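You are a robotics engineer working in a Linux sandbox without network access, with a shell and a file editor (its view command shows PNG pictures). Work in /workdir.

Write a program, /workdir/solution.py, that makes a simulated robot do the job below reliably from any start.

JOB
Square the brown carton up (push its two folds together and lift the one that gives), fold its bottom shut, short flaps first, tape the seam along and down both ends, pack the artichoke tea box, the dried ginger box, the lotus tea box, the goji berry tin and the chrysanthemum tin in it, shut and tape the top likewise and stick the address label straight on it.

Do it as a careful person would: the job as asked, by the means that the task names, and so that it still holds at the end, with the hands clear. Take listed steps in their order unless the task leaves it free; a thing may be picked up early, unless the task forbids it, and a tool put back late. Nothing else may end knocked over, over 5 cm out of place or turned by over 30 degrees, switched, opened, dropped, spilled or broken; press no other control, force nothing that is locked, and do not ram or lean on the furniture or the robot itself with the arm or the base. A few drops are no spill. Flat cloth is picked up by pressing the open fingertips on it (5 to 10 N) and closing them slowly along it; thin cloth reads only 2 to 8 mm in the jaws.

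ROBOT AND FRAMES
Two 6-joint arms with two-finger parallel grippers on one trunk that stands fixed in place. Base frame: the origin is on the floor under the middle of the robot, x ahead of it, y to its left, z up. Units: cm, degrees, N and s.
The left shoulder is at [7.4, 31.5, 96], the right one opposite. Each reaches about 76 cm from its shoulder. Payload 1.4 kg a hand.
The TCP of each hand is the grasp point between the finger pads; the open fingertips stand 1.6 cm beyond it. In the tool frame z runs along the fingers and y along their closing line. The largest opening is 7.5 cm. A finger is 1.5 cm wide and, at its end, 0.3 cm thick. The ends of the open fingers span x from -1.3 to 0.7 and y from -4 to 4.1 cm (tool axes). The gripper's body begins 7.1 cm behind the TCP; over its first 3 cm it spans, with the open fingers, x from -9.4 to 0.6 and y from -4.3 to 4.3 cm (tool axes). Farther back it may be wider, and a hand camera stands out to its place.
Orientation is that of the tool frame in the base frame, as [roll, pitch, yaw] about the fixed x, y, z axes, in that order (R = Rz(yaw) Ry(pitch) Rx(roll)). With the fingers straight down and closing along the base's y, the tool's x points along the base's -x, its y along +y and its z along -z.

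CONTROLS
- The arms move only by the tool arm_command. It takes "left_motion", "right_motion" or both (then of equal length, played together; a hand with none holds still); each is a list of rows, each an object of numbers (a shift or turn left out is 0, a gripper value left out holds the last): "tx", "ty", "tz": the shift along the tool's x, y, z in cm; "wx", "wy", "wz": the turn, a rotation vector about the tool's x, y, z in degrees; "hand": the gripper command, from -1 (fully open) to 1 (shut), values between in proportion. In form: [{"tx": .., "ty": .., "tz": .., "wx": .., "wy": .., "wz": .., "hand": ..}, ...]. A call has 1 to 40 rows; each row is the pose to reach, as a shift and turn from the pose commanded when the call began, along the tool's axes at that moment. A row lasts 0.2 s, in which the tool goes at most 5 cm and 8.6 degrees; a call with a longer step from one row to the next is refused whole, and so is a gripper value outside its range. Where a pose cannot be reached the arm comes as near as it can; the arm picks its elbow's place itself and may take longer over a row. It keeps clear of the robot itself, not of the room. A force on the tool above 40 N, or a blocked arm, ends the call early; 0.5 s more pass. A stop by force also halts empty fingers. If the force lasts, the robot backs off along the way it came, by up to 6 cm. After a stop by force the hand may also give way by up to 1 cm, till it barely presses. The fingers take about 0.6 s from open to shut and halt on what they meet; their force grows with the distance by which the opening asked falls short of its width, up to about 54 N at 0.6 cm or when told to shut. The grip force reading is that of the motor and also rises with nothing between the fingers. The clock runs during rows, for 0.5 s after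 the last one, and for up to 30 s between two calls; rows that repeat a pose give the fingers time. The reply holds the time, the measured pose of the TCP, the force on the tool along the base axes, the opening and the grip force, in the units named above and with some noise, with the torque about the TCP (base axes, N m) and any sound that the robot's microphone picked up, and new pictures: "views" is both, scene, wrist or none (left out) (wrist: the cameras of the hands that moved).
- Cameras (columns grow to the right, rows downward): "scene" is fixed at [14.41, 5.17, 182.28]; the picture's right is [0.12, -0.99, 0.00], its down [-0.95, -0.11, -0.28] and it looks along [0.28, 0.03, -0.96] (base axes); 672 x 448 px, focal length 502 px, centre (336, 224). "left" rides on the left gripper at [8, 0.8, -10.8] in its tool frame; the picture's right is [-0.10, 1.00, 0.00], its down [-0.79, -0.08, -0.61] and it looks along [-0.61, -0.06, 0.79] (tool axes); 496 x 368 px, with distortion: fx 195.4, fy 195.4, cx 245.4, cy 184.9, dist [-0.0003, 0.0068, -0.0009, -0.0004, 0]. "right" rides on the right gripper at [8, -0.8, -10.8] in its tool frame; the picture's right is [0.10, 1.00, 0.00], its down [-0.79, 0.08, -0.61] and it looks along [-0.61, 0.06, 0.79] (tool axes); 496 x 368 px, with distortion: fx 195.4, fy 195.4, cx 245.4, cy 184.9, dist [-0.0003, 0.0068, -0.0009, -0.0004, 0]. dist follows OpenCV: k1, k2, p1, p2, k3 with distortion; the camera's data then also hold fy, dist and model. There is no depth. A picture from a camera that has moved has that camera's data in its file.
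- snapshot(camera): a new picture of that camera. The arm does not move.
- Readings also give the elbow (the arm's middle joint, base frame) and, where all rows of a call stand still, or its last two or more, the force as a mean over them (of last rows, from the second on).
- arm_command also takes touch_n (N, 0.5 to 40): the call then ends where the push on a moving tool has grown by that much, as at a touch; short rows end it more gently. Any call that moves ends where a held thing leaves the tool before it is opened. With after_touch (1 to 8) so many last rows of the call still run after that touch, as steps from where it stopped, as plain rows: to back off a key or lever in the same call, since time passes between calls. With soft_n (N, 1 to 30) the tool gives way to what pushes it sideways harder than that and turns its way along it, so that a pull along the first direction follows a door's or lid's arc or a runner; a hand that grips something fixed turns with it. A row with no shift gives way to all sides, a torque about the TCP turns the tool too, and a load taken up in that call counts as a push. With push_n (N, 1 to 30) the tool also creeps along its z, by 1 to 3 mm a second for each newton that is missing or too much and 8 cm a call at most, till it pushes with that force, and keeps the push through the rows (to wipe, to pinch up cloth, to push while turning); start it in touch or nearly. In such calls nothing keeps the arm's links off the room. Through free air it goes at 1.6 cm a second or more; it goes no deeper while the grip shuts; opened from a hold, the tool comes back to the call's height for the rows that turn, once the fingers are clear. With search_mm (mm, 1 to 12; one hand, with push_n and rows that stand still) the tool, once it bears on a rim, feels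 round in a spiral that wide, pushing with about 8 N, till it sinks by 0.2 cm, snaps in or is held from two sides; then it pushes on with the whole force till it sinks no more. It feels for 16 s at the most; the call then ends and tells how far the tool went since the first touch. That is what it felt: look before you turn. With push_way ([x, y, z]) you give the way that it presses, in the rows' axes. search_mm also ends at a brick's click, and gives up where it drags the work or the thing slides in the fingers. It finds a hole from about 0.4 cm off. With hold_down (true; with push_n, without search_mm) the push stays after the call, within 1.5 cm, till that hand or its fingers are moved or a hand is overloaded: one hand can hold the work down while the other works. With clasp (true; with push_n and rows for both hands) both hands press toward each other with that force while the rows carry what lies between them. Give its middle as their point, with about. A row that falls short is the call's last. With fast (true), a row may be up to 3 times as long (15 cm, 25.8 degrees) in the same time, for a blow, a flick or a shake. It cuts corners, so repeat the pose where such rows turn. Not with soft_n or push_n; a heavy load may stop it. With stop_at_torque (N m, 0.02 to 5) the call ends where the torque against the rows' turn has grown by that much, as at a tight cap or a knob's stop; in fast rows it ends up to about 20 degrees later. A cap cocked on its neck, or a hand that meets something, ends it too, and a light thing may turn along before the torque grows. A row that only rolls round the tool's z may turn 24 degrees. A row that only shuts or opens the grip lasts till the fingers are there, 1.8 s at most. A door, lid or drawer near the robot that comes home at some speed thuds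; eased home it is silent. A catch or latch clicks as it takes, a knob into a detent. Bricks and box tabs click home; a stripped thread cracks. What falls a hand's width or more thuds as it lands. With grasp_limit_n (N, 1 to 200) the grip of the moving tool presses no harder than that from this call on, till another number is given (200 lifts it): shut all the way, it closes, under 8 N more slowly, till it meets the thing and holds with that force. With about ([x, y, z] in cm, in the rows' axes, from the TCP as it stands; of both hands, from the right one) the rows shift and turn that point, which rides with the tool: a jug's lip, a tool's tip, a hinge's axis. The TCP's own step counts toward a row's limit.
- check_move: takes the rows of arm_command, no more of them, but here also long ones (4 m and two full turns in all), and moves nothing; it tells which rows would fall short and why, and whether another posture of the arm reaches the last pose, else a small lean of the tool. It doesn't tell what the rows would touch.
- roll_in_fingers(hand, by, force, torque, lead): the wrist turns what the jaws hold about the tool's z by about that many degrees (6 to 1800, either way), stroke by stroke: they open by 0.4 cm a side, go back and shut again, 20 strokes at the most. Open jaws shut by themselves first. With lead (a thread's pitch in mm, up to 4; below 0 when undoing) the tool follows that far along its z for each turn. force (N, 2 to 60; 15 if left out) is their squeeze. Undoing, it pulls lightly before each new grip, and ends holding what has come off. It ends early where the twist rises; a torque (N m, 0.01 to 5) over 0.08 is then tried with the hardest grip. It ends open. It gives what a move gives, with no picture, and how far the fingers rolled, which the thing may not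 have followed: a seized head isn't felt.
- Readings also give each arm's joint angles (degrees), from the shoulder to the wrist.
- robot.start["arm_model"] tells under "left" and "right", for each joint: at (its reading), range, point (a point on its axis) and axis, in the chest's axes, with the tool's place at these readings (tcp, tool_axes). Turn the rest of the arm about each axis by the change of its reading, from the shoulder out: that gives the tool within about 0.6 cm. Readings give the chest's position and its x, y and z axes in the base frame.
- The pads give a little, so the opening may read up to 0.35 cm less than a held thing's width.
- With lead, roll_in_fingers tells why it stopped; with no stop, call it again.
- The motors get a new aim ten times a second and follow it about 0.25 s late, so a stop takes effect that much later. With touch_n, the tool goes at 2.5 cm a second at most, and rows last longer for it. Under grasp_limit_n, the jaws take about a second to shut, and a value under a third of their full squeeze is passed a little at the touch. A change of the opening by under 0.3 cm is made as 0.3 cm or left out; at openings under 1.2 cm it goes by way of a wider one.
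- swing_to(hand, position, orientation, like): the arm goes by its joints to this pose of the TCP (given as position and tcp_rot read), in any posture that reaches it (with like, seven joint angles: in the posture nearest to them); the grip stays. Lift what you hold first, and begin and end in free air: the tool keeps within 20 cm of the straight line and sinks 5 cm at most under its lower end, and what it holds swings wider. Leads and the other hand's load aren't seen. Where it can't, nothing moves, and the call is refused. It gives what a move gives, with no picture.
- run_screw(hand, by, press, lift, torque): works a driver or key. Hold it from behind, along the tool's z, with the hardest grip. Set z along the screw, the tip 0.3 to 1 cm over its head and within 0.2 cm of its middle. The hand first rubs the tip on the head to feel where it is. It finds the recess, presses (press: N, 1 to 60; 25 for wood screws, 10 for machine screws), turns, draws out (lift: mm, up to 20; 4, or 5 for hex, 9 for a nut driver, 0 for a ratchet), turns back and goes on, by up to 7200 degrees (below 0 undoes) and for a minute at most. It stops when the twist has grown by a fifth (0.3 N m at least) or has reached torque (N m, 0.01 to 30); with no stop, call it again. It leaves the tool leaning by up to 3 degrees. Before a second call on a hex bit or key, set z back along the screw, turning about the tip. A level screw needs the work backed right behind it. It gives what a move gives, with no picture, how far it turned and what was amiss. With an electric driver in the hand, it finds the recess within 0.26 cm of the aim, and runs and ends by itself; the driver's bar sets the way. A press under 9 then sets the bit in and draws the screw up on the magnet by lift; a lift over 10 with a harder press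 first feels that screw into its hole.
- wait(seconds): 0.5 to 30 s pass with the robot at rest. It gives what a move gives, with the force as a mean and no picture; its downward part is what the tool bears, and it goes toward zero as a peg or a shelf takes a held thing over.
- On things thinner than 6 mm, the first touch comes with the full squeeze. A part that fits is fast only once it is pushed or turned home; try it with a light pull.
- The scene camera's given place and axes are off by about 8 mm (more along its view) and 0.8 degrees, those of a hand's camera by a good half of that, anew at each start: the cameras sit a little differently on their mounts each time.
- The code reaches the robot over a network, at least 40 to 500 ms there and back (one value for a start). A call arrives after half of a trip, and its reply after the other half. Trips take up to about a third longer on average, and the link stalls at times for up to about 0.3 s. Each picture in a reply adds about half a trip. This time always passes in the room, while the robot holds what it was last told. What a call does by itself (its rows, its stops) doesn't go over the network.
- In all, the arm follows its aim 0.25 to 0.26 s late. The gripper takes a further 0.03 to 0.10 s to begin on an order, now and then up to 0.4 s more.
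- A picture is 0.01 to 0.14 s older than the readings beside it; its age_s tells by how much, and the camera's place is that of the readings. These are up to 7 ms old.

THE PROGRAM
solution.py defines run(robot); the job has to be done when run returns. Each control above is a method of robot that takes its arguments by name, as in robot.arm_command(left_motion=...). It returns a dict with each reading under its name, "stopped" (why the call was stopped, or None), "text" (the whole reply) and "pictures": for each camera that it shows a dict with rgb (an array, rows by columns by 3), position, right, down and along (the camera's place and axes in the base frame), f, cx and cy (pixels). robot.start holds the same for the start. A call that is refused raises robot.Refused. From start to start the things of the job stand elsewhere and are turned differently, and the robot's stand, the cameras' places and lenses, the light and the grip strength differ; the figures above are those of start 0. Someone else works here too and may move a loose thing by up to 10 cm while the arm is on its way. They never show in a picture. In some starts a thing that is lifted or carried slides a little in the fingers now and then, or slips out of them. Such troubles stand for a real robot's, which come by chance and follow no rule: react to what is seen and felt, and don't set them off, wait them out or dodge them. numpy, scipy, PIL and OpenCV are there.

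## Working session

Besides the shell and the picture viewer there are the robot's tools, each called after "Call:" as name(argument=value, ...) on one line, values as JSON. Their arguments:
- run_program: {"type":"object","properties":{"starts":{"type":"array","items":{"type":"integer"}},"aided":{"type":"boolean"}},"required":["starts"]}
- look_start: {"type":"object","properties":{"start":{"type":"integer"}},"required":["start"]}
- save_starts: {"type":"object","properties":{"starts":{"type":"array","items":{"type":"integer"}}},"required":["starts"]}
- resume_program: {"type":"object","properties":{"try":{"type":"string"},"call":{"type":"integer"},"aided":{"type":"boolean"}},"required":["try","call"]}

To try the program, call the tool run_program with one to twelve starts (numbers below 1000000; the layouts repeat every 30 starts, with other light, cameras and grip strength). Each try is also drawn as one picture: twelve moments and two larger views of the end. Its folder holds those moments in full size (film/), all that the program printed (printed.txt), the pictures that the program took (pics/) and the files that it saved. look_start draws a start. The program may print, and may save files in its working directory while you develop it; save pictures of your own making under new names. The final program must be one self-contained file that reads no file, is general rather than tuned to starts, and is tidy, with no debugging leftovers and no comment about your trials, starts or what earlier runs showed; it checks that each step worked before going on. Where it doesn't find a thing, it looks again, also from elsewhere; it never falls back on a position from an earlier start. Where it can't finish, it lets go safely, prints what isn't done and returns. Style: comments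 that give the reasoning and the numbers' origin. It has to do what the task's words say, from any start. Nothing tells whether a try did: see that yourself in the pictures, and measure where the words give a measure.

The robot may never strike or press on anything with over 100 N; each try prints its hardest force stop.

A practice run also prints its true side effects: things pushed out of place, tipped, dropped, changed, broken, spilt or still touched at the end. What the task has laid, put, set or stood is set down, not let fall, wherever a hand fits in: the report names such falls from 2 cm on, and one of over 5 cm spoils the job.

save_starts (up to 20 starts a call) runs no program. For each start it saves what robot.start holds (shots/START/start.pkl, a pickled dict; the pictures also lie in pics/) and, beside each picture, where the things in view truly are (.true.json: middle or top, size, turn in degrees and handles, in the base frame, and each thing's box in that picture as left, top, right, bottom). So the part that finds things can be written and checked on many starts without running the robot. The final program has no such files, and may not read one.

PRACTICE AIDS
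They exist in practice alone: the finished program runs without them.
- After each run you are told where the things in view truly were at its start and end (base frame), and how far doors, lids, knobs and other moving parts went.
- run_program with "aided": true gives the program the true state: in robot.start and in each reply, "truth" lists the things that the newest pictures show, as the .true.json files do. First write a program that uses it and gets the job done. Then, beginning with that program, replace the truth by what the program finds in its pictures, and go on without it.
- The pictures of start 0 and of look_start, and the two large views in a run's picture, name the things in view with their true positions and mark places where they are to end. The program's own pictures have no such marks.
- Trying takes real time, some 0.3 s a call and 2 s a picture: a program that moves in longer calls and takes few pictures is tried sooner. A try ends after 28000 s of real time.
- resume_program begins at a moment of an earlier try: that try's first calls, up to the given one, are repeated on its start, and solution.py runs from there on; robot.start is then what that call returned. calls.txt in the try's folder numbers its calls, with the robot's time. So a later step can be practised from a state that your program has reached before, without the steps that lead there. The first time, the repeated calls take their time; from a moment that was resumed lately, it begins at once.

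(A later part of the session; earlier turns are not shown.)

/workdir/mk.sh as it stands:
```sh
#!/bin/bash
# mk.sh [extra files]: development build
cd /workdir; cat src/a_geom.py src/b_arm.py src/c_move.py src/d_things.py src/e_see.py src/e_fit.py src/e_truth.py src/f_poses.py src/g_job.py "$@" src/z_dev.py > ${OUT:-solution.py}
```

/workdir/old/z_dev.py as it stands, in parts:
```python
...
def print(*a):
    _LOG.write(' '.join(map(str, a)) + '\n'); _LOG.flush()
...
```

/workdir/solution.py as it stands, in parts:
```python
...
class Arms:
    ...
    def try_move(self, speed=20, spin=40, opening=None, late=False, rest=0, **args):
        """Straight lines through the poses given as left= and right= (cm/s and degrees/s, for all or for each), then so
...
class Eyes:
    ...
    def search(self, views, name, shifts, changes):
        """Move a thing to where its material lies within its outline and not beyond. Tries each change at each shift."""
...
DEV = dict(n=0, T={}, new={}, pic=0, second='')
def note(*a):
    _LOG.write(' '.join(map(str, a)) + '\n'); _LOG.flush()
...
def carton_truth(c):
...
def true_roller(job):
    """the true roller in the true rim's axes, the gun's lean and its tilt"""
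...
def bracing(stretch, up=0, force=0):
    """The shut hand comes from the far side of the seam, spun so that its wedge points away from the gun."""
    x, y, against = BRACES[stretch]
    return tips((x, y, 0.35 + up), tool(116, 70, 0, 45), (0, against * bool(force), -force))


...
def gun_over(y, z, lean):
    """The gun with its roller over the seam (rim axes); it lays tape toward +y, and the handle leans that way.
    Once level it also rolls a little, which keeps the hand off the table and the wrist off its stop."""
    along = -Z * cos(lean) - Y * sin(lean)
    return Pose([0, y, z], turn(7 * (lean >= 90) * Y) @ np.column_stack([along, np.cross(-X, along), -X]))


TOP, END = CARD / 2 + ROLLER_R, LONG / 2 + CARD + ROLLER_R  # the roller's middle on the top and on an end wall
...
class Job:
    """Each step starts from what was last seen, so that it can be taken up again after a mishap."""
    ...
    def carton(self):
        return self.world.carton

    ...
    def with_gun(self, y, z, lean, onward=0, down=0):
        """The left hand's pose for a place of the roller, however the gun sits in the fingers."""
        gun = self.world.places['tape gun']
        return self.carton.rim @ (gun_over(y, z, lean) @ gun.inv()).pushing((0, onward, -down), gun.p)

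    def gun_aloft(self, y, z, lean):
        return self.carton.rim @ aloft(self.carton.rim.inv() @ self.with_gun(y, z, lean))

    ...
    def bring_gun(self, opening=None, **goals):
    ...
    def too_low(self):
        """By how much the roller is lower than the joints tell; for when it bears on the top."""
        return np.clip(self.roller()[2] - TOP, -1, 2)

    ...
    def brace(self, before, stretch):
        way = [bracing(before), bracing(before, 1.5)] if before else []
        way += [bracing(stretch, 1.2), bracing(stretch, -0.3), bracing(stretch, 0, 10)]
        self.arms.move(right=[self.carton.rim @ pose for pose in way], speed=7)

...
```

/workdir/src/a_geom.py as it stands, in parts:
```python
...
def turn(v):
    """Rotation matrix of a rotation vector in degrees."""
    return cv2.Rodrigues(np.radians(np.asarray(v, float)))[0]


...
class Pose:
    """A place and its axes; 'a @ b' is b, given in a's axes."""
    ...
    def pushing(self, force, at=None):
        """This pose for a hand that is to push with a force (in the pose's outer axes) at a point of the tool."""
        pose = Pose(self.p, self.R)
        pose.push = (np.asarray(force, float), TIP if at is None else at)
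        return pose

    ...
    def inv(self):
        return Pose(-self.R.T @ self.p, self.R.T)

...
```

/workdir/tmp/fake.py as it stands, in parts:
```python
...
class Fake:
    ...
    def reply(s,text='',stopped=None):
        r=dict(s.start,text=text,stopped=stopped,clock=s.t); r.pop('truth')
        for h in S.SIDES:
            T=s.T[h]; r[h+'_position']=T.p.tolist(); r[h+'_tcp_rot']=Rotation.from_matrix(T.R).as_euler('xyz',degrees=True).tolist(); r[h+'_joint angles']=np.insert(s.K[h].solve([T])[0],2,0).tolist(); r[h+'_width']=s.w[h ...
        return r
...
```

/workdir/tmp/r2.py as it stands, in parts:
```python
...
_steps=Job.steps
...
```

Call:
resume_program(try="039_start104", call=128, aided=true)

```text
start 104: the program ran to its end; ended at 489 s after 120 calls; force stops 0; side effects: hp gun is still touched; picture: runs/046_start104/film.png
truly, at the start (base frame, cm): brown carton middle [41.4, 4.5, 74.2], turned -88.0 degrees; artichoke tea box middle [65.0, 36.5, 76.8], turned -90.0 degrees; brown carton inside top [36.9, 4.4, 81.8], turned -88.0 degrees; dried ginger box middle [57.6, 36.5, 76.8], turned -90.0 degrees; lotus tea box middle [50.2, 36.5, 76.8], turned -90.0 degrees; goji berry tin middle [62.8, 25.7, 76.8], turned -90.0 degrees; chrysanthemum tin middle [52.8, 25.7, 76.8], turned -90.0 degrees; address label middle [55.2, -31.3, 81.5], turned -78.0 degrees; red tape gun middle [39.3, 34.0, 76.9], turned -90.0 degrees; brown carton back bottom flap middle [33.1, -10.8, 75.1], turned to 0.0 degrees (shut 90.0, open 0.0); brown carton front bottom flap middle [32.5, 4.2, 74.2], turned to 0.0 degrees (shut 90.0, open 0.0); brown carton left bottom flap middle [32.8, 7.7, 74.8], turned to 0.0 degrees (shut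 90.0, open 0.0); brown carton back wall middle [42.0, -10.4, 75.1], turned to 178.0 degrees (shut 90.0, open 0.0); brown carton left wall middle [41.3, 8.0, 74.8], turned to 2.0 degrees (shut 90.0, open 0.0); herb order board middle [57.8, 31.5, 74.4], turned -90.0 degrees; brown carton back top flap middle [50.8, -10.1, 75.1], turned to 0.0 degrees (shut 90.0, open 0.0)
truly, at the end (base frame, cm): brown carton middle [40.7, 4.9, 86.6], turned -129.0 degrees; artichoke tea box middle [65.0, 36.5, 76.8], turned -90.0 degrees; brown carton inside top [46.7, 0.1, 91.1], turned -129.0 degrees; dried ginger box middle [57.6, 36.5, 76.8], turned -90.0 degrees; lotus tea box middle [50.2, 36.5, 76.8], turned -90.0 degrees; goji berry tin middle [62.8, 25.7, 76.8], turned -90.0 degrees; chrysanthemum tin middle [52.8, 25.7, 76.8], turned -90.0 degrees; address label middle [55.2, -31.3, 81.5], turned -78.0 degrees; red tape gun middle [45.0, -1.2, 103.4], turned 52.0 degrees; brown carton back bottom flap middle [49.4, -2.7, 91.7], turned to 90.3 degrees (shut 90.0, open 0.0); brown carton front bottom flap middle [43.7, 2.5, 91.7], turned to 90.2 degrees (shut 90.0, open 0.0); brown carton right bottom flap middle [42.0, -5.9, 91.3], turned to 90.0 degrees (shut 90.0, open 0.0); brown carton left bottom flap middle [51.1, 5.7, 91.3], turned to 90.0 degrees (shut 90.0, open 0.0); brown carton back wall middle [52.4, -5.1, 86.6], turned to 91.8 degrees (shut 90.0, open 0.0); brown carton right wall middle [39.6, -8.8, 86.6], turned to 88.2 degrees (shut 90.0, open 0.0); brown carton left wall middle [53.6, 8.6, 86.6], turned to 88.2 degrees (shut 90.0, open 0.0)
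truly, parts that move: brown carton back bottom flap turns from 90 (shut) to 0 (open) degrees: 0 at the start, 0 to 90.3 on the way, 90.3 at the end; brown carton front bottom flap turns from 90 (shut) to 0 (open) degrees: 0 at the start, 0 to 90.3 on the way, 90.2 at the end; brown carton left bottom flap turns from 90 (shut) to 0 (open) degrees: 0 at the start, 0 to 90 on the way, 90 at the end; brown carton back wall turns from 90 (shut) to 0 (open) degrees: 178 at the start, 91.8 to 178 on the way, 91.8 at the end; brown carton left wall turns from 90 (shut) to 0 (open) degrees: 2 at the start, 2 to 88.2 on the way, 88.2 at the end; brown carton back top flap turns from 90 (shut) to 0 (open) degrees: 0 at the start, 0 to 0 on the way, 0 at the end; brown carton right bottom flap turns from 90 (shut) to 0 (open) degrees: 90 at the start, 90 to 90 on the way, 90 at the end; brown carton right wall turns from 90 (shut) to 0 (open) degrees: 88 at the start, 88 to 88.2 on the way, 88.2 at the end
```

```bash
cd /workdir; grep -E "^--| st|heard|tail|tape [0-9]|slid|TROUB|Error" runs/046*/log.txt | sed -E 's/^ +>> [0-9]+ +/      /' | cut -c1-150
```

```text
142  see tape g q0.77/132  slid(0.1 -0.1 0.2 -0.2 -0.3 0.1)
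      heard: rip, rip, snap
152  see tape g q0.79/141  slid(0.0 -0.1 0.2 -0.4 -0.6 0.4)
-- base
      heard: rip, rip, rip
154 st top bel(0.4 8.6 1.2) 50 true(-0.5 8.5 1.4) 50 t91 raised -0.3
155 st (9.0 1.4 68.0) bel(0.3 9.2 1.2) 66 true(-0.5 9.1 1.5) 67 t91  (-3.5 -5.2 0.0) 
156 st (10.0 1.4 78.0) bel(0.1 10.1 1.5) 77 true(-0.7 10.3 1.6) 77 t91  (-5.5 -6.9 -3.2) 
157 st (13.8 1.4 90.0) bel(0.1 13.8 1.4) 88 true(-0.0 13.9 1.6) 88 t85  (-6.5 -8.0 -2.7) 
158 st (13.8 -1.6 93.0) bel(0.1 13.8 -1.6) 91 true(-0.5 13.9 -1.4) 92 t84  (-1.4 -2.2 -2.8) 
      heard: rip
159 st (12.6 -1.6 93.0) bel(-0.6 12.2 -1.9) 91 true(-1.0 12.7 -1.9) 91 t85  (1.9 8.0 -4.5) 
160 st (12.6 -2.8 93.0) bel(-0.4 12.2 -3.2) 90 true(-1.0 12.7 -3.0) 91 t85  (-2.9 2.1 -1.4) 
      heard: rip
161 st (12.6 -4.0 93.0) bel(-0.4 12.2 -4.5) 90 true(-1.0 12.8 -4.5) 90 t85  (-2.2 5.1 -1.7) 
162 st (12.6 -5.2 93.0) bel(-0.4 12.2 -5.7) 90 true(-0.9 12.7 -5.6) 91 t85  (-3.2 3.8 -1.8) 
163 st (12.6 -6.4 93.0) bel(-0.4 12.2 -7.0) 91 true(-0.9 12.7 -6.9) 91 t85  (-0.5 5.7 -1.7) 
164 st (14.6 -5.5 93.0) bel(0.1 14.8 -5.4) 91 true(-0.5 14.8 -5.1) 91 t85  (-5.0 -6.1 -2.6) 
      heard: snap
165 st lifted
-- lean 102
169  see tape g q0.79/142  slid(0.0 -0.1 0.2 -0.5 -0.8 0.5)
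      heard: rip, rip, rip
170 st top bel(0.3 8.7 1.2) 50 true(-0.5 8.7 1.4) 50 t91 raised -0.3
171 st (9.0 1.4 68.0) bel(0.4 9.2 1.2) 66 true(-0.5 9.3 1.4) 66 t91  (3.3 3.7 0.5) 
172 st (10.0 1.4 78.0) bel(0.1 10.0 1.4) 77 true(-0.7 10.3 1.4) 77 t91  (-5.5 -6.8 -3.8) 
173 st (13.8 1.4 90.0) bel(-0.0 13.9 1.4) 88 true(-0.1 14.1 1.3) 88 t85  (-3.4 -5.9 -3.4) 
174 st (13.8 -1.6 102.0) bel(0.0 13.7 -1.6) 100 true(-0.7 13.9 -1.6) 100 t85  (0.1 0.3 -3.1) 
175 st (12.6 -1.6 102.0) bel(-0.7 12.1 -2.0) 100 true(-0.7 12.6 -1.9) 101 t85  (-0.4 6.6 -3.6) 
176 st (12.6 -2.8 102.0) bel(-0.6 12.1 -3.7) 99 true(-0.7 12.7 -3.6) 99 t85  (-2.5 2.5 -2.5) 
177 st (12.6 -4.0 102.0) bel(-0.6 12.1 -4.8) 99 true(-0.7 12.6 -4.9) 99 t85  (-2.3 2.9 -1.8) 
178 st (12.6 -5.2 102.0) bel(-0.6 12.1 -6.1) 99 true(-0.6 12.6 -5.8) 99 t85  (-2.2 2.9 -1.5) 
179 st (12.6 -6.4 102.0) bel(-0.5 12.1 -7.3) 99 true(-0.6 12.6 -7.0) 99 t85  (-6.8 -1.5 1.3) 
180 st (14.6 -5.5 102.0) bel(-0.1 14.6 -5.5) 100 true(-0.1 14.6 -5.5) 100 t85  (-5.5 -6.3 -1.3) 
      heard: snap
181 st lifted
-- deep first
185  see tape g q0.77/139  slid(0.4 -0.0 0.3 -0.4 -3.5 0.6)
      heard: rip, rip, rip
186 st top bel(0.3 8.8 1.2) 50 true(-0.6 8.9 1.4) 50 t91 raised -0.3
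187 st (9.0 1.4 68.0) bel(0.3 9.2 1.2) 66 true(-0.6 9.3 1.5) 67 t91  (-1.8 -3.5 0.0) 
188 st (10.0 1.4 78.0) bel(0.1 10.1 1.4) 77 true(-0.8 10.4 1.4) 77 t91  (-2.2 -2.3 -2.9) 
189 st (13.8 1.4 90.0) bel(0.1 13.9 1.2) 88 true(-0.2 14.2 1.2) 88 t85  (-5.8 -8.2 -3.6) 
190 st (13.8 -5.2 93.0) bel(0.1 13.9 -5.4) 91 true(-0.7 14.1 -5.3) 91 t85  (-2.2 -4.2 -1.3) 
191 st (12.6 -5.2 93.0) bel(-0.7 12.0 -5.5) 91 true(-1.2 12.6 -5.6) 92 t85  (5.4 12.6 -8.0) 
192 st (12.6 -6.4 93.0) bel(-0.5 12.0 -7.1) 90 true(-1.1 12.7 -7.0) 91 t85  (-2.0 1.9 -2.8) 
193 st (12.6 -7.6 93.0) bel(-0.5 12.0 -8.5) 90 true(-1.1 12.8 -8.4) 90 t85  (-5.6 -3.3 0.4) 
194 st (14.6 -6.7 93.0) bel(0.2 14.8 -6.8) 91 true(-0.9 15.1 -6.9) 91 t85  (2.6 3.5 -4.9) 
      left hand out of reach, approached as far as the arm can: row 14 (row 14: the arm can't take that pose from this posture; short by 0.8 cm and 3.
195 st lifted
-- near corner
200  see tape g q0.78/140  slid(0.4 -0.0 0.3 -0.3 -3.5 0.6)
      heard: rip, rip, rip
201 st top bel(0.4 8.7 1.2) 50 true(-0.6 8.7 1.5) 50 t91 raised -0.2
202 st (9.0 1.4 68.0) bel(0.3 9.3 1.2) 66 true(-0.6 9.3 1.5) 67 t91  (-2.6 -3.7 0.1) 
      heard: rip
203 st (10.0 1.4 74.0) bel(0.1 10.1 1.2) 72 true(-0.7 10.2 1.5) 73 t91  (-1.3 -2.8 0.2) 
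204 st (10.6 1.7 80.0) bel(-0.0 10.7 1.7) 79 true(-0.8 10.8 1.8) 79 t91  (-4.8 -7.2 -2.8) 
205 st (13.8 1.4 90.0) bel(0.1 13.7 1.4) 88 true(-0.1 14.0 1.5) 88 t85  (-5.6 -6.7 -3.2) 
206 st (13.8 -0.6 93.0) bel(0.2 13.9 -0.5) 91 true(-0.8 14.1 -0.5) 91 t85  (-4.7 -6.9 -2.0) 
207 st (12.6 -0.6 93.0) bel(-0.5 11.9 -0.7) 91 true(-1.1 12.7 -0.8) 91 t85  (-4.8 -1.0 -1.9) 
208 st (12.6 -1.8 93.0) bel(-0.6 12.0 -2.5) 90 true(-1.2 12.7 -2.5) 90 t85  (-1.4 3.4 -3.4) 
209 st (12.6 -3.0 93.0) bel(-0.5 12.0 -3.5) 90 true(-1.1 12.7 -3.5) 90 t85  (-1.9 3.4 -1.9) 
210 st (12.6 -4.2 93.0) bel(-0.6 12.0 -4.9) 90 true(-1.1 12.7 -4.8) 91 t85  (-2.2 3.9 -2.0) 
211 st (12.6 -5.4 93.0) bel(-0.5 12.0 -6.0) 90 true(-1.1 12.7 -6.1) 90 t85  (0.1 5.8 -4.3) 
212 st (14.6 -5.5 93.0) bel(0.1 14.6 -5.3) 91 true(-0.7 15.0 -5.1) 91 t85  (-7.0 -8.6 -2.9) 
      left hand out of reach, approached as far as the arm can: row 13 (row 13: the arm can't take that pose from this posture; short by 0.7 cm and 2.
213 st lifted
-- lean 86
218  see tape g q0.78/140  slid(0.4 0.0 0.3 -0.4 -3.5 0.6)
      heard: rip, rip, rip
219 st top bel(0.4 8.7 1.3) 50 true(-0.5 8.8 1.4) 50 t91 raised -0.1
220 st (9.0 1.4 68.0) bel(0.3 9.2 1.3) 66 true(-0.6 9.2 1.5) 67 t91  (-2.3 -3.9 0.8) 
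221 st (10.0 1.4 78.0) bel(0.1 10.1 1.6) 77 true(-0.7 10.1 1.7) 77 t92  (-6.2 -7.6 -2.3) 
222 st (13.8 1.4 90.0) bel(0.1 13.8 1.5) 88 true(-0.1 14.0 1.4) 88 t85  (-7.4 -9.3 -3.2) 
223 st (13.8 -1.6 86.0) bel(0.5 14.1 -1.4) 84 true(-0.4 14.2 -1.3) 84 t92  (2.3 1.3 -3.1) 
224 st (12.6 -1.6 86.0) bel(-0.6 12.1 -1.9) 84 true(-1.2 12.7 -2.0) 85 t92  (-3.3 2.7 -3.6) 
225 st (12.6 -2.8 86.0) bel(-0.6 12.1 -3.3) 84 true(-1.2 12.8 -3.4) 83 t92  (-6.3 -2.7 -1.2) 
226 st (12.6 -4.0 86.0) bel(-0.6 12.1 -4.5) 84 true(-1.3 12.7 -4.6) 83 t92  (-3.2 2.3 -0.2) 
227 st (12.6 -5.2 86.0) bel(-0.6 12.1 -5.7) 83 true(-1.3 12.6 -5.8) 84 t92  (1.6 6.3 -6.3) 
228 st (12.6 -6.4 86.0) bel(-0.6 12.1 -6.9) 84 true(-1.2 12.7 -6.9) 84 t92  (1.2 7.1 -5.1) 
229 st (14.6 -5.5 86.0) bel(0.0 14.7 -5.3) 83 true(-1.0 14.5 -5.3) 84 t92  (-5.9 -7.7 -1.6) 
      left hand out of reach, approached as far as the arm can: row 13 (row 13: the arm can't take that pose from this posture; short by 2.3 cm and 8.
230 st lifted
-- flat
235  see tape g q0.78/140  slid(0.6 -0.0 0.3 -0.5 -3.5 0.8)
      heard: rip, rip
239 st (9.0 1.4 8.0) bel(0.1 9.6 1.5) 7 true(-0.4 9.9 1.5) 8 t90  (2.2 1.0 3.4) 
240 st (9.0 1.4 4.0) bel(0.1 9.4 1.5) 4 true(-0.3 9.9 1.4) 4 t90  (1.4 1.2 1.5) 
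241 st (9.0 1.4 0.0) bel(0.1 9.3 1.5) -0 true(-0.4 9.9 1.4) -1 t90  (-0.9 0.1 1.5) 
242 st (9.0 1.4 -4.0) bel(0.1 9.3 1.5) -4 true(-0.3 9.6 1.4) -4 t90  (1.5 0.7 1.7) 
243 st (9.0 1.4 -8.0) bel(0.1 9.2 1.5) -8 true(-0.3 9.8 1.5) -8 t90  (1.3 0.8 1.7) 
244 st (9.0 1.4 -12.0) bel(0.1 9.0 1.5) -12 true(-0.3 9.3 1.3) -11 t90  (2.7 1.0 3.0) 
245 st (9.0 1.4 -16.0) bel(0.2 9.0 1.5) -16 true(-0.3 9.3 1.4) -16 t90  (2.8 1.3 5.3) 
      heard: rip
246 st (9.0 1.4 -20.0) bel(0.0 8.8 1.5) -19 true(-0.4 9.1 1.4) -19 t90  (2.2 0.2 1.1) 
247 st (9.0 1.4 -24.0) bel(-0.0 8.7 1.5) -23 true(-0.5 9.0 1.3) -23 t90  (0.3 1.2 2.5) 
248 st (9.0 1.4 -28.0) bel(-0.1 8.6 1.5) -27 true(-0.5 9.0 1.4) -27 t90  (1.0 1.4 3.5) 
    step()
    raise RuntimeError('done')
RuntimeError: done
```

```bash
cd /workdir; cat > tmp/gy.py <<'P'
import json,sys,math,numpy as np
run=sys.argv[1]; a,b=int(sys.argv[2]),int(sys.argv[3]); T={}
for l in open('runs/%s/dat.jsonl'%run):
    d=json.loads(l)
    if 'r' not in d: continue
    T.update({t['name']:t for t in d['r'].get('truth',[])})
    g=T.get('red tape gun'); c=T.get('brown carton')
    if a<=d['n']<=b and g and d['control']=='arm_command':
        h=np.array(g['handles'][0])-g['centre']
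        if abs(h[2])<5 and np.hypot(*(np.array(g['centre'][:2])-c['centre'][:2]))<27.5: print(d['n'],'gun yaw',g['yaw'],'carton',c['yaw'],'tilt',g['tilt'],'wall',T.get('brown carton left wall',{}).get('now'),T.get('brown carton right wall',{}).get('now'),T.get('brown carton back wall',{}).get('now'),[e for e in d['extra'] if 'heard' in e])
P
python3 tmp/gy.py 046_start104 158 230; ls runs/046_start104/pics | tail -5
```

```text
170 gun yaw -130.0 carton -130.0 tilt 91 wall 88.1 88.1 91.9 ['heard: rip, rip, rip']
171 gun yaw -130.0 carton -130.0 tilt 91 wall 88.1 88.1 91.9 []
172 gun yaw -131.0 carton -130.0 tilt 91 wall 88.1 88.1 91.9 []
186 gun yaw -129.0 carton -129.0 tilt 91 wall 88.1 88.1 91.9 ['heard: rip, rip, rip']
187 gun yaw -129.0 carton -129.0 tilt 91 wall 88.1 88.1 91.9 []
188 gun yaw -130.0 carton -129.0 tilt 91 wall 88.1 88.1 91.9 []
201 gun yaw -128.0 carton -129.0 tilt 91 wall 88.1 88.1 91.9 ['heard: rip, rip, rip']
202 gun yaw -129.0 carton -129.0 tilt 91 wall 88.1 88.1 91.8 []
203 gun yaw -130.0 carton -129.0 tilt 91 wall 88.1 88.1 91.8 ['heard: rip']
204 gun yaw -130.0 carton -129.0 tilt 91 wall 88.2 88.2 91.8 []
208 gun yaw -131.0 carton -129.0 tilt 85 wall 88.2 88.2 91.8 []
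219 gun yaw -129.0 carton -129.0 tilt 91 wall 88.2 88.2 91.8 ['heard: rip, rip, rip']
220 gun yaw -129.0 carton -129.0 tilt 91 wall 88.2 88.2 91.8 []
221 gun yaw -130.0 carton -129.0 tilt 92 wall 88.2 88.2 91.8 []
224 gun yaw -131.0 carton -129.0 tilt 92 wall 88.2 88.2 91.8 []
225 gun yaw -131.0 carton -129.0 tilt 92 wall 88.2 88.2 91.8 []
226 gun yaw -131.0 carton -129.0 tilt 92 wall 88.2 88.2 91.8 []
227 gun yaw -131.0 carton -129.0 tilt 92 wall 88.2 88.2 91.8 []
228 gun yaw -131.0 carton -129.0 tilt 92 wall 88.2 88.2 91.8 []
270_scene.png
271_left.json
271_left.png
272_right.json
272_right.png
```

```bash
cd /workdir; sed -i 's/<27.5/<30/; s/abs(h\[2\])<5/abs(h[2])<4.1 and h[2]<0/' tmp/gy.py; python3 tmp/gy.py 046_start104 158 212 | cut -c1-60,80-
```

```text
158 gun yaw -131.0 carton -130.0 tilt 84 wall 88.0 88.0 92.0
159 gun yaw -132.0 carton -130.0 tilt 85 wall 88.0 88.0 92.0
160 gun yaw -132.0 carton -130.0 tilt 85 wall 88.0 88.0 92.0
161 gun yaw -131.0 carton -130.0 tilt 85 wall 88.0 88.0 92.0
162 gun yaw -131.0 carton -130.0 tilt 85 wall 88.0 88.0 92.0
163 gun yaw -131.0 carton -130.0 tilt 85 wall 88.0 88.1 91.9
164 gun yaw -131.0 carton -130.0 tilt 85 wall 88.0 88.1 91.9
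173 gun yaw -131.0 carton -130.0 tilt 85 wall 88.1 88.1 91.9
174 gun yaw -130.0 carton -130.0 tilt 85 wall 88.1 88.1 91.9
175 gun yaw -131.0 carton -129.0 tilt 85 wall 88.1 88.1 91.9
176 gun yaw -131.0 carton -129.0 tilt 85 wall 88.1 88.1 91.9
177 gun yaw -131.0 carton -129.0 tilt 85 wall 88.1 88.1 91.9
178 gun yaw -131.0 carton -129.0 tilt 85 wall 88.1 88.1 91.9
179 gun yaw -130.0 carton -129.0 tilt 85 wall 88.1 88.1 91.9
189 gun yaw -130.0 carton -129.0 tilt 85 wall 88.1 88.1 91.9
190 gun yaw -130.0 carton -129.0 tilt 85 wall 88.1 88.1 91.9
191 gun yaw -131.0 carton -129.0 tilt 85 wall 88.1 88.1 91.9
192 gun yaw -131.0 carton -129.0 tilt 85 wall 88.1 88.1 91.9
193 gun yaw -131.0 carton -129.0 tilt 85 wall 88.1 88.1 91.9
194 gun yaw -130.0 carton -129.0 tilt 85 wall 88.1 88.1 91.9
205 gun yaw -130.0 carton -129.0 tilt 85 wall 88.2 88.2 91.8
206 gun yaw -129.0 carton -129.0 tilt 85 wall 88.2 88.2 91.8
207 gun yaw -131.0 carton -129.0 tilt 85 wall 88.2 88.2 91.8
208 gun yaw -131.0 carton -129.0 tilt 85 wall 88.2 88.2 91.8
209 gun yaw -131.0 carton -129.0 tilt 85 wall 88.2 88.2 91.8
210 gun yaw -131.0 carton -129.0 tilt 85 wall 88.2 88.2 91.8
211 gun yaw -131.0 carton -129.0 tilt 85 wall 88.2 88.2 91.8
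212 gun yaw -130.0 carton -129.0 tilt 85 wall 88.2 88.2 91.8
```

```bash
cd /workdir; grep -n "^TAPE_LEFT" -A3 old/src_039/f_poses.py; ls runs/042_start104/pics | tail -12; ls runs/045_start98/pics | tail -8; cat tmp/pv.py | head -30; grep -n "tail" -B3 runs/042_start104/log.txt | cut -c1-120
```

```text
115:TAPE_LEFT = [(9, TOP, 68, 0, 5, 8), (10, TOP, 76, 0, 0, 8), (END + 1.2, TOP, 84, 0, 0, 8), (END + 1.2, -1.2, 86, 0, 0, 8),
116-             (END, -1.2, 86, -8, 0, 5), (END, TAIL, 86, -8, 1.5, 4), (END, TAIL - 0.2, 86, -8, 1.5, 0.5),
117-             (END + 2.5, TAIL, 86, 0, 0, 8), (END + 3, 7, 45, 0, 0, 16)]
118-
233_left.json
233_left.png
234_right.json
234_right.png
236_scene.json
236_scene.png
237_left.json
237_left.png
238_right.json
238_right.png
239_scene.json
239_scene.png
503_scene.json
503_scene.png
504_left.json
504_left.png
505_right.json
505_right.png
506_scene.json
506_scene.png
"""pv.py RUN_startS:n ... : pictures by call number, side by side (scene cropped to the work place; env FULL)"""
import sys,json,glob,cv2,os,numpy as np
T=[];H=int(os.environ.get('H',380))
for a in sys.argv[1:]:
    run,ns=a.split(':')
    D=[json.loads(l) for l in open('/workdir/runs/%s/dat.jsonl'%run) if l.startswith('{"pic"')]
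    F=[f for f in sorted(glob.glob('/workdir/runs/%s/pics/*.png'%run),key=lambda f:int(f.split('/')[-1].split('_')[0])) if not f.split('/')[-1].startswith('000_')]
    P={d['n']:f for d,f in zip(D,F)}
    for n in ns.split(','):
        f=P[int(n)]; im=cv2.imread(f)
        if 'scene' in f and not os.environ.get('FULL'): im=im[90:400,170:540]
        elif 'scene' not in f: im=im[::-1,::-1]
        im=cv2.resize(im,(int(im.shape[1]*H/im.shape[0]),H),interpolation=cv2.INTER_CUBIC); cv2.putText(im,run[-2:]+':'+n,(5,20),0,.6,(255,255,0),2); T.append(im)
rows=[[]]
for im in T:
    if sum(i.shape[1] for i in rows[-1])+im.shape[1]>1560: rows.append([])
    rows[-1].append(im)
W=max(sum(i.shape[1] for i in r) for r in rows)
cv2.imwrite('/workdir/tmp/a.png',np.vstack([np.pad(np.hstack(r),((0,0),(0,W-sum(i.shape[1] for i in r)),(0,0))) for r in rows]))
46-184 ran left |l(0.1 0.0 0.9) w2.19 |r(0.1 0.1 0.1) D(-0.9 -0.1 5.9) t90  (-15.9 10.8 6.7)
47-192  see tape g q0.95/217  (34.9 20.1 76.9 -90.7) D(-0.3 0.7 0.0 1.7)
48-196  see carton q0.74/289 1/4 (45.5 -1.4 -37.4) sh88 f[90,90,90,90] D(-0.4 0.8 1.4) t90 
49:  tail right 899999988881000
50-200  see carton q0.72/310 1/4 (45.5 -1.4 -36.8) sh88 f[90,90,90,90] D(-0.4 0.8 0.8) t90 
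51:  tail left 000455555550000
```

```bash
cd /workdir; python3 - <<'P'
import cv2,numpy as np
ims=[]
for f in ('runs/042_start104/pics/237_left.png','runs/045_start98/pics/504_left.png'):
    im=cv2.imread(f)[::-1,::-1]; ims.append(cv2.resize(im[40:330,90:410],None,fx=2.4,fy=2.4,interpolation=cv2.INTER_CUBIC))
cv2.imwrite('tmp/a.png',np.hstack(ims))
P
```

```text
(no output)
```

View /workdir/tmp/a.png

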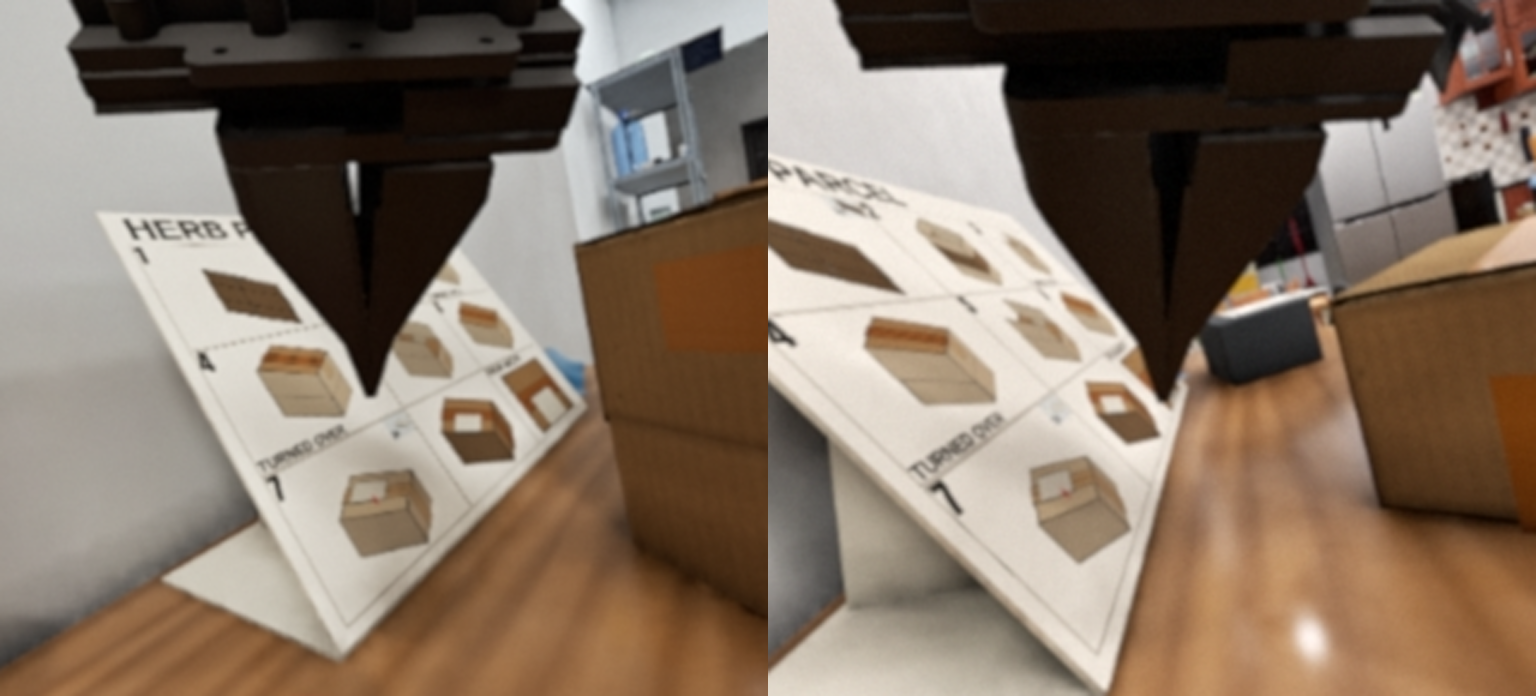

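```bash
cd /workdir; python3 - <<'P'
import cv2,numpy as np
ims=[]
for f in ('runs/042_start104/pics/237_left.png','runs/045_start98/pics/504_left.png'):
    im=cv2.imread(f)[::-1,::-1]; ims.append(cv2.resize(im[90:300,300:496],None,fx=2.6,fy=2.6,interpolation=cv2.INTER_CUBIC))
cv2.imwrite('tmp/a.png',np.hstack(ims))
P
```

```text
(no output)
```

View /workdir/tmp/a.png

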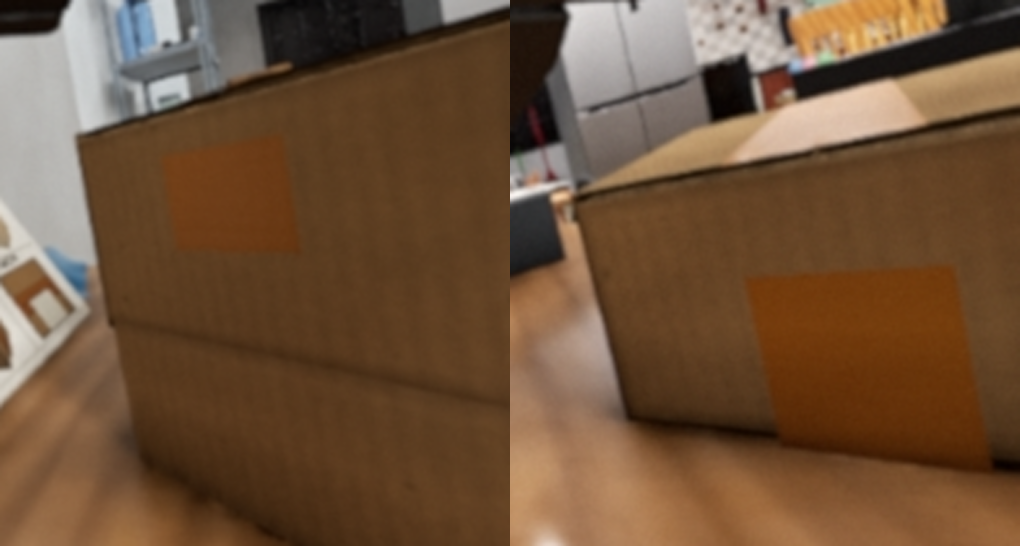

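```bash
cd /workdir; cat > tmp/e3.py <<'P'
def heard(self):
    m = re.search(r'heard: ([^\n]*)', self.arms.reply['text']); return ''.join(w.strip()[0] for w in m[1].split(',')) if m else '-'
def follow_carton(self):
    t = carton_truth(self.carton).place
    if 'ref' not in DEV: DEV['ref'] = t.inv() @ self.carton.place
    self.carton.place = t @ DEV['ref']
def posed(self, y, z, lean, onward, down, x=0, yaw=0):
    gun = self.world.places['tape gun']; g = gun_over(y, z, lean)
    return self.carton.rim @ (Pose(g.p + x * X, turn(yaw * Z) @ g.R) @ gun.inv()).pushing((0, onward, -down), gun.p)
def group(self, S, raised):
    ok = self.arms.try_move(left=[posed(self, s[0], s[1] + raised, *s[2:5], *s[6:]) for s in S], speed=[s[5] for s in S])
    return '%s%s %s' % (heard(self), '' if ok else ' STOP', true_roller(self).split('true')[1].split(' t')[0])
def wall(first=-1.6, x=0, yaw=0, push=6.5):
    return [[(END + 1.2, first, 93, 0, 0, 8, x, yaw), (END, first, 93, -push, 0, 5, x, yaw)], [(END, -6.5, 92, -push, 1.5, 4, x, yaw)]]
def early(y): return [[(y, TOP, 62, 0, 5, 8), (y, TOP + 1.2, 70, 0, 0, 8)], [(END + 1.2, TOP + 1.2, 90, 0, 0, 8)]]
BASE = [[(9, TOP, 68, 0, 5, 8), (10, TOP, 78, 0, 0, 8)], [(END + 1.2, TOP, 90, 0, 0, 8)]]
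ROUND = [[(9.5, TOP, 68, 0, 5, 8), (11.2, TOP, 82, 0, 5, 4)], [(12.2, 1.05, 86, -3.5, 3.5, 2)], [(END, 0.1, 90, -5, 1, 2), (END, -1.6, 92, -6.5, 1.5, 3)], [(END, -6.5, 92, -6.5, 1.5, 4)]]
PASSES = [('early 8.3', early(8.3) + wall()), ('early 9.7', early(9.7) + wall()), ('round', ROUND), ('base x+1', BASE + wall(x=1)),
          ('base yaw+5', BASE + wall(yaw=5)), ('base yaw-5', BASE + wall(yaw=-5)), ('fresh', None), ('base push 3.5', BASE + wall(push=3.5))] * 2
def lay_strip(self):
    arms = self.arms
    self.bring_gun(dict(right=0), left=self.gun_aloft(4, TOP + 4, 30), right=self.carton.rim @ bracing('right', 3))
    self.brace(None, 'left')
    follow_carton(self); raised = 0
    for k, (name, G) in enumerate(PASSES):
        if k and k % 2 == 0: self.bring_gun(left=self.gun_aloft(4, TOP + 4, 30))
        follow_carton(self)
        if G:
            out = [group(self, [(4, TOP + 3, 32, 0, 0, 14), (4, TOP, 32, 0, 6, 5), (8, TOP, 52, 0.5, 6, 8)], 0)]
            raised = self.too_low()
        else: out, G = [], [[(END + 3, 7, 45, 0, 0, 16), (END + 2, TOP, 90, 0, 0, 12)]] + wall()
        out += [group(self, S, raised) for S in G]
        arms.try_move(left=[self.with_gun(END + 2, -5.5, 90), self.with_gun(END + 3, 7, 45), self.gun_aloft(4, TOP + 4, 30)], speed=(8, 16, 16))
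        note('--', DEV['n'], name, '|', ' | '.join(out), '|', heard(self))
    raise RuntimeError('done')
Job.lay_strip = lay_strip
ATTEMPTS = 1
P
cat > ex.sh <<'P'
#!/bin/bash
cd /workdir; (cat tmp/r.py $1; echo "_steps=Job.steps
Job.steps=lambda s:[(n,f) for k,(n,f) in enumerate(_steps(s))][:5 if DEV['n']<200 else 14]") > tmp/r2.py; ./mk.sh tmp/r2.py; python3 -c "import ast;ast.parse(open('solution.py').read())"
P
chmod +x ex.sh; ./ex.sh tmp/e3.py; grep -n "^import" src/a_geom.py
```

```text
1:import collections
2:import contextlib
3:import copy
4:import functools
5:import itertools
6:import math
7:import re
9:import cv2
10:import numpy as np
```

Call:
resume_program(try="039_start104", call=128, aided=true)

```text
start 104: the program ran to its end; ended at 638 s after 145 calls; force stops 0; side effects: hp box back bottom is still touched; hp gun is still touched; picture: runs/047_start104/film.png
truly, at the start (base frame, cm): brown carton middle [41.4, 4.5, 74.2], turned -88.0 degrees; artichoke tea box middle [65.0, 36.5, 76.8], turned -90.0 degrees; brown carton inside top [36.9, 4.4, 81.8], turned -88.0 degrees; dried ginger box middle [57.6, 36.5, 76.8], turned -90.0 degrees; lotus tea box middle [50.2, 36.5, 76.8], turned -90.0 degrees; goji berry tin middle [62.8, 25.7, 76.8], turned -90.0 degrees; chrysanthemum tin middle [52.8, 25.7, 76.8], turned -90.0 degrees; address label middle [55.2, -31.3, 81.5], turned -78.0 degrees; red tape gun middle [39.3, 34.0, 76.9], turned -90.0 degrees; brown carton back bottom flap middle [33.1, -10.8, 75.1], turned to 0.0 degrees (shut 90.0, open 0.0); brown carton front bottom flap middle [32.5, 4.2, 74.2], turned to 0.0 degrees (shut 90.0, open 0.0); brown carton left bottom flap middle [32.8, 7.7, 74.8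], turned to 0.0 degrees (shut 90.0, open 0.0); brown carton back wall middle [42.0, -10.4, 75.1], turned to 178.0 degrees (shut 90.0, open 0.0); brown carton left wall middle [41.3, 8.0, 74.8], turned to 2.0 degrees (shut 90.0, open 0.0); herb order board middle [57.8, 31.5, 74.4], turned -90.0 degrees; brown carton back top flap middle [50.8, -10.1, 75.1], turned to 0.0 degrees (shut 90.0, open 0.0)
truly, at the end (base frame, cm): brown carton middle [39.9, 4.4, 86.6], turned -127.0 degrees; artichoke tea box middle [65.0, 36.5, 76.8], turned -90.0 degrees; brown carton inside top [46.1, -0.2, 91.1], turned -127.0 degrees; dried ginger box middle [57.6, 36.5, 76.8], turned -90.0 degrees; lotus tea box middle [50.2, 36.5, 76.8], turned -90.0 degrees; goji berry tin middle [62.8, 25.7, 76.8], turned -90.0 degrees; chrysanthemum tin middle [52.8, 25.7, 76.8], turned -90.0 degrees; address label middle [55.2, -31.3, 81.5], turned -78.0 degrees; brown carton right bottom flap middle [41.6, -6.3, 91.3], turned to 90.0 degrees (shut 90.0, open 0.0); brown carton right wall middle [39.3, -9.3, 86.6], turned to 88.4 degrees (shut 90.0, open 0.0); brown carton back bottom flap middle [48.9, -2.8, 91.7], turned to 90.3 degrees (shut 90.0, open 0.0); red tape gun middle [43.8, 10.0, 110.1], turned -170.0 degrees; brown carton front bottom flap middle [43.0, 2.1, 91.7], turned to 90.2 degrees (shut 90.0, open 0.0); brown carton back wall middle [52.0, -5.1, 86.6], turned to 91.6 degrees (shut 90.0, open 0.0); brown carton left bottom flap middle [50.3, 5.6, 91.3], turned to 90.0 degrees (shut 90.0, open 0.0); brown carton right top flap middle [39.3, -9.3, 78.2], turned to 0.0 degrees (shut 90.0, open 0.0)
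truly, parts that move: brown carton back bottom flap turns from 90 (shut) to 0 (open) degrees: 0 at the start, 0 to 90.3 on the way, 90.3 at the end; brown carton front bottom flap turns from 90 (shut) to 0 (open) degrees: 0 at the start, 0 to 90.3 on the way, 90.2 at the end; brown carton left bottom flap turns from 90 (shut) to 0 (open) degrees: 0 at the start, 0 to 90 on the way, 90 at the end; brown carton back wall turns from 90 (shut) to 0 (open) degrees: 178 at the start, 91.6 to 178 on the way, 91.6 at the end; brown carton left wall turns from 90 (shut) to 0 (open) degrees: 2 at the start, 2 to 88.1 on the way, 88.1 at the end; brown carton back top flap turns from 90 (shut) to 0 (open) degrees: 0 at the start, 0 to 0 on the way, 0 at the end; brown carton right bottom flap turns from 90 (shut) to 0 (open) degrees: 90 at the start, 90 to 90 on the way, 90 at the end; brown carton right wall turns from 90 (shut) to 0 (open) degrees: 88 at the start, 88 to 88.4 on the way, 88.4 at the end
```

```bash
cd /workdir; grep -E "^--|slid|TROUB|Error|reach" runs/047*/log.txt | cut -c1-220
```

```text
142  see tape g q0.76/132  slid(0.1 -0.1 0.2 -0.1 -0.0 0.1)
152  see tape g q0.78/156  slid(0.0 -0.0 0.3 -0.3 -0.4 0.2)
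-- 159 early 8.3 | rr (-0.4 8.5 1.4) 50 | - (-0.5 8.4 2.5) 68 | - (0.2 13.9 2.6) 88 | r (-0.8 12.8 -2.0) 91 | r (0.3 12.6 -7.0) 90 | s
-- 165 early 9.7 | rr (-0.5 8.4 1.5) 50 | - (-0.4 9.8 2.5) 69 | - (0.3 13.9 2.5) 88 | r (-0.7 12.7 -1.7) 92 | r (-0.6 12.6 -7.0) 90 | s
169  see tape g q0.79/160  slid(0.0 -0.0 0.2 -0.3 -0.7 0.2)
-- 175 round | rr (-0.4 8.6 1.5) 50 | r (-0.5 11.0 1.6) 82 | - (-0.5 10.5 1.4) 86 | - (-0.6 9.8 1.5) 96 | - (-0.0 9.8 1.6) 105 | s
-- 181 base x+1 | rr (-0.4 8.6 1.4) 50 | - (-0.5 10.1 1.4) 77 | - (0.1 14.0 1.4) 88 | r (0.1 12.6 -1.7) 92 | r (-0.1 12.6 -7.0) 90 | s
185  see tape g q0.79/157  slid(-0.0 -0.0 0.2 -0.3 -0.6 0.2)
-- 191 base yaw+5 | rr (-0.5 8.2 1.4) 50 | - (-0.6 9.8 1.5) 76 | - (0.0 13.4 1.5) 88 | r (-1.6 12.8 -1.6) 91 | r (-0.9 12.8 -6.6) 90 | s
-- 197 base yaw-5 | rr (-0.4 8.0 1.5) 51 | - (-0.5 9.8 1.5) 76 | - (0.1 13.5 1.8) 88 | r (0.4 12.6 -1.6) 91 | r (1.1 12.6 -7.0) 89 | s
201  see tape g q0.78/159  slid(0.4 0.0 0.4 -0.3 -1.8 0.5)
-- 205 fresh | - (0.0 14.8 1.5) 88 | - (-1.0 12.7 -1.7) 91 | r (-0.4 12.6 -7.0) 89 | s
-- 211 base push 3.5 | rr (-0.6 8.6 1.4) 50 | - (-0.6 10.3 1.7) 77 | - (-0.1 14.0 1.6) 88 | - (-1.0 12.6 -2.0) 91 | - (-0.4 12.7 -7.2) 89 | s
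215  see tape g q0.79/161  slid(0.5 0.0 0.3 -0.3 -2.1 0.5)
-- 221 early 8.3 | rr (-0.5 8.7 1.4) 50 | - (-0.6 8.6 2.5) 69 | - (0.1 14.1 2.5) 88 | - (-1.0 12.7 -1.8) 92 | sr (-0.4 12.7 -7.1) 89 | s
-- 227 early 9.7 | rr (-0.5 8.7 1.4) 50 | r (-0.4 10.2 2.7) 68 | - (0.0 14.0 2.5) 88 | - (-1.0 12.7 -1.8) 91 | r (-0.4 12.7 -7.2) 89 | s
231  see tape g q0.80/163  slid(0.5 0.0 0.3 -0.2 -2.0 0.5)
-- 237 round | rr (-0.4 8.4 1.4) 50 | r (-0.5 11.0 1.4) 80 | - (-0.5 10.4 1.4) 86 | - (-0.7 9.7 1.4) 96 | - (-0.2 9.8 1.5) 105 | s
-- 243 base x+1 | rr (-0.4 8.3 1.5) 51 | - (-0.6 10.2 1.4) 77 | - (0.1 14.0 1.4) 88 | r (0.1 12.7 -1.7) 92 | r (0.1 12.7 -6.9) 90 | s
247  see tape g q0.80/160  slid(0.5 -0.0 0.3 -0.1 -2.1 0.4)
-- 253 base yaw+5 | rr (-0.4 8.6 1.4) 50 | - (-0.6 10.1 1.5) 77 | - (0.0 13.8 1.3) 88 | r (-1.8 12.9 -1.7) 91 | r (-1.1 12.9 -6.9) 90 | s
-- 259 base yaw-5 | rr (-0.2 7.7 1.6) 51 | - (-0.2 9.6 1.6) 76 | - (0.3 13.4 1.8) 88 | r (1.1 12.6 -1.8) 90 | r (1.3 12.6 -6.9) 88 | s
263  see tape g q0.82/150  slid(1.1 0.0 0.3 -0.8 -5.8 0.8)
-- 267 fresh | - (0.0 14.7 1.8) 88 | - (-1.1 12.7 -1.1) 92 | r (-1.0 12.7 -6.5) 90 | s
-- 273 base push 3.5 | rr (-0.5 8.7 1.4) 50 | - (-0.6 10.2 1.6) 77 | - (0.0 14.2 1.2) 88 | - (-1.0 12.7 -1.9) 92 | - (-0.4 12.7 -7.3) 89 | s
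    raise RuntimeError('done')
RuntimeError: done
```

```bash
cd /workdir; cat tmp/sol.py | head -40; head -c 600 runs/047_start104/calls.txt; grep -n "^ *20[0-9]" runs/047_start104/calls.txt | head -3 | cut -c1-300
```

```text
"""LOADER (exec it; do not overwrite): builds src (or $SOL) as module S, exports its names; dat(run), state(run,step), job_at(run,step)"""
import os; os.environ["OMP_NUM_THREADS"]=os.environ["OPENBLAS_NUM_THREADS"]="1"
import sys,json,glob,importlib.util,subprocess,atexit,shutil,types
_d='/workdir/tmp/fk/v%d'%os.getpid(); os.makedirs(_d,exist_ok=True); os.chdir(_d); atexit.register(shutil.rmtree,_d,True)
if 'SOL' not in os.environ: subprocess.run('OUT=%s/sol.py /workdir/mk.sh %s'%(_d,os.environ.get('EXTRA','/dev/null')),shell=True)
_sp=importlib.util.spec_from_file_location('sol',os.environ.get('SOL',_d+'/sol.py')); S=importlib.util.module_from_spec(_sp); _sp.loader.exec_module(S)
globals().update({k:v for k,v in vars(S).items() if not k.startswith('__')})
def dat(run): return [json.loads(l) for l in open('/workdir/runs/%s/dat.jsonl'%run)]
def state(run,step): return open_state([d for d in dat(run) if d.get('step')==step][-1]['state'])
def job_at(run,step): return resumed_job(types.SimpleNamespace(),state(run,step))
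1 1.4 s wait
2 4.2 s arm_command
3 4.7 s snapshot
4 5.4 s snapshot
5 6.0 s snapshot
6 11.9 s wait
7 15.0 s arm_command
8 15.5 s snapshot
9 16.2 s snapshot
10 16.9 s snapshot
11 20.4 s arm_command
12 24.2 s arm_command
13 25.8 s arm_command
14 26.2 s snapshot
15 26.9 s snapshot
16 27.6 s snapshot
17 31.0 s arm_command
18 31.4 s snapshot
19 32.1 s snapshot
20 32.8 s snapshot
21 37.2 s arm_command
22 38.8 s arm_command
23 40.2 s arm_command
24 42.1 s arm_command
25 44.6 s arm_command
26 46.1 s arm_command
27 47.7 s arm_command
28 50.9 s arm_command
29 52.9 s arm_command
30 54.2 s arm_command
31 5200:200 433.5 s snapshot
201:201 434.2 s snapshot
202:202 439.9 s arm_command
```

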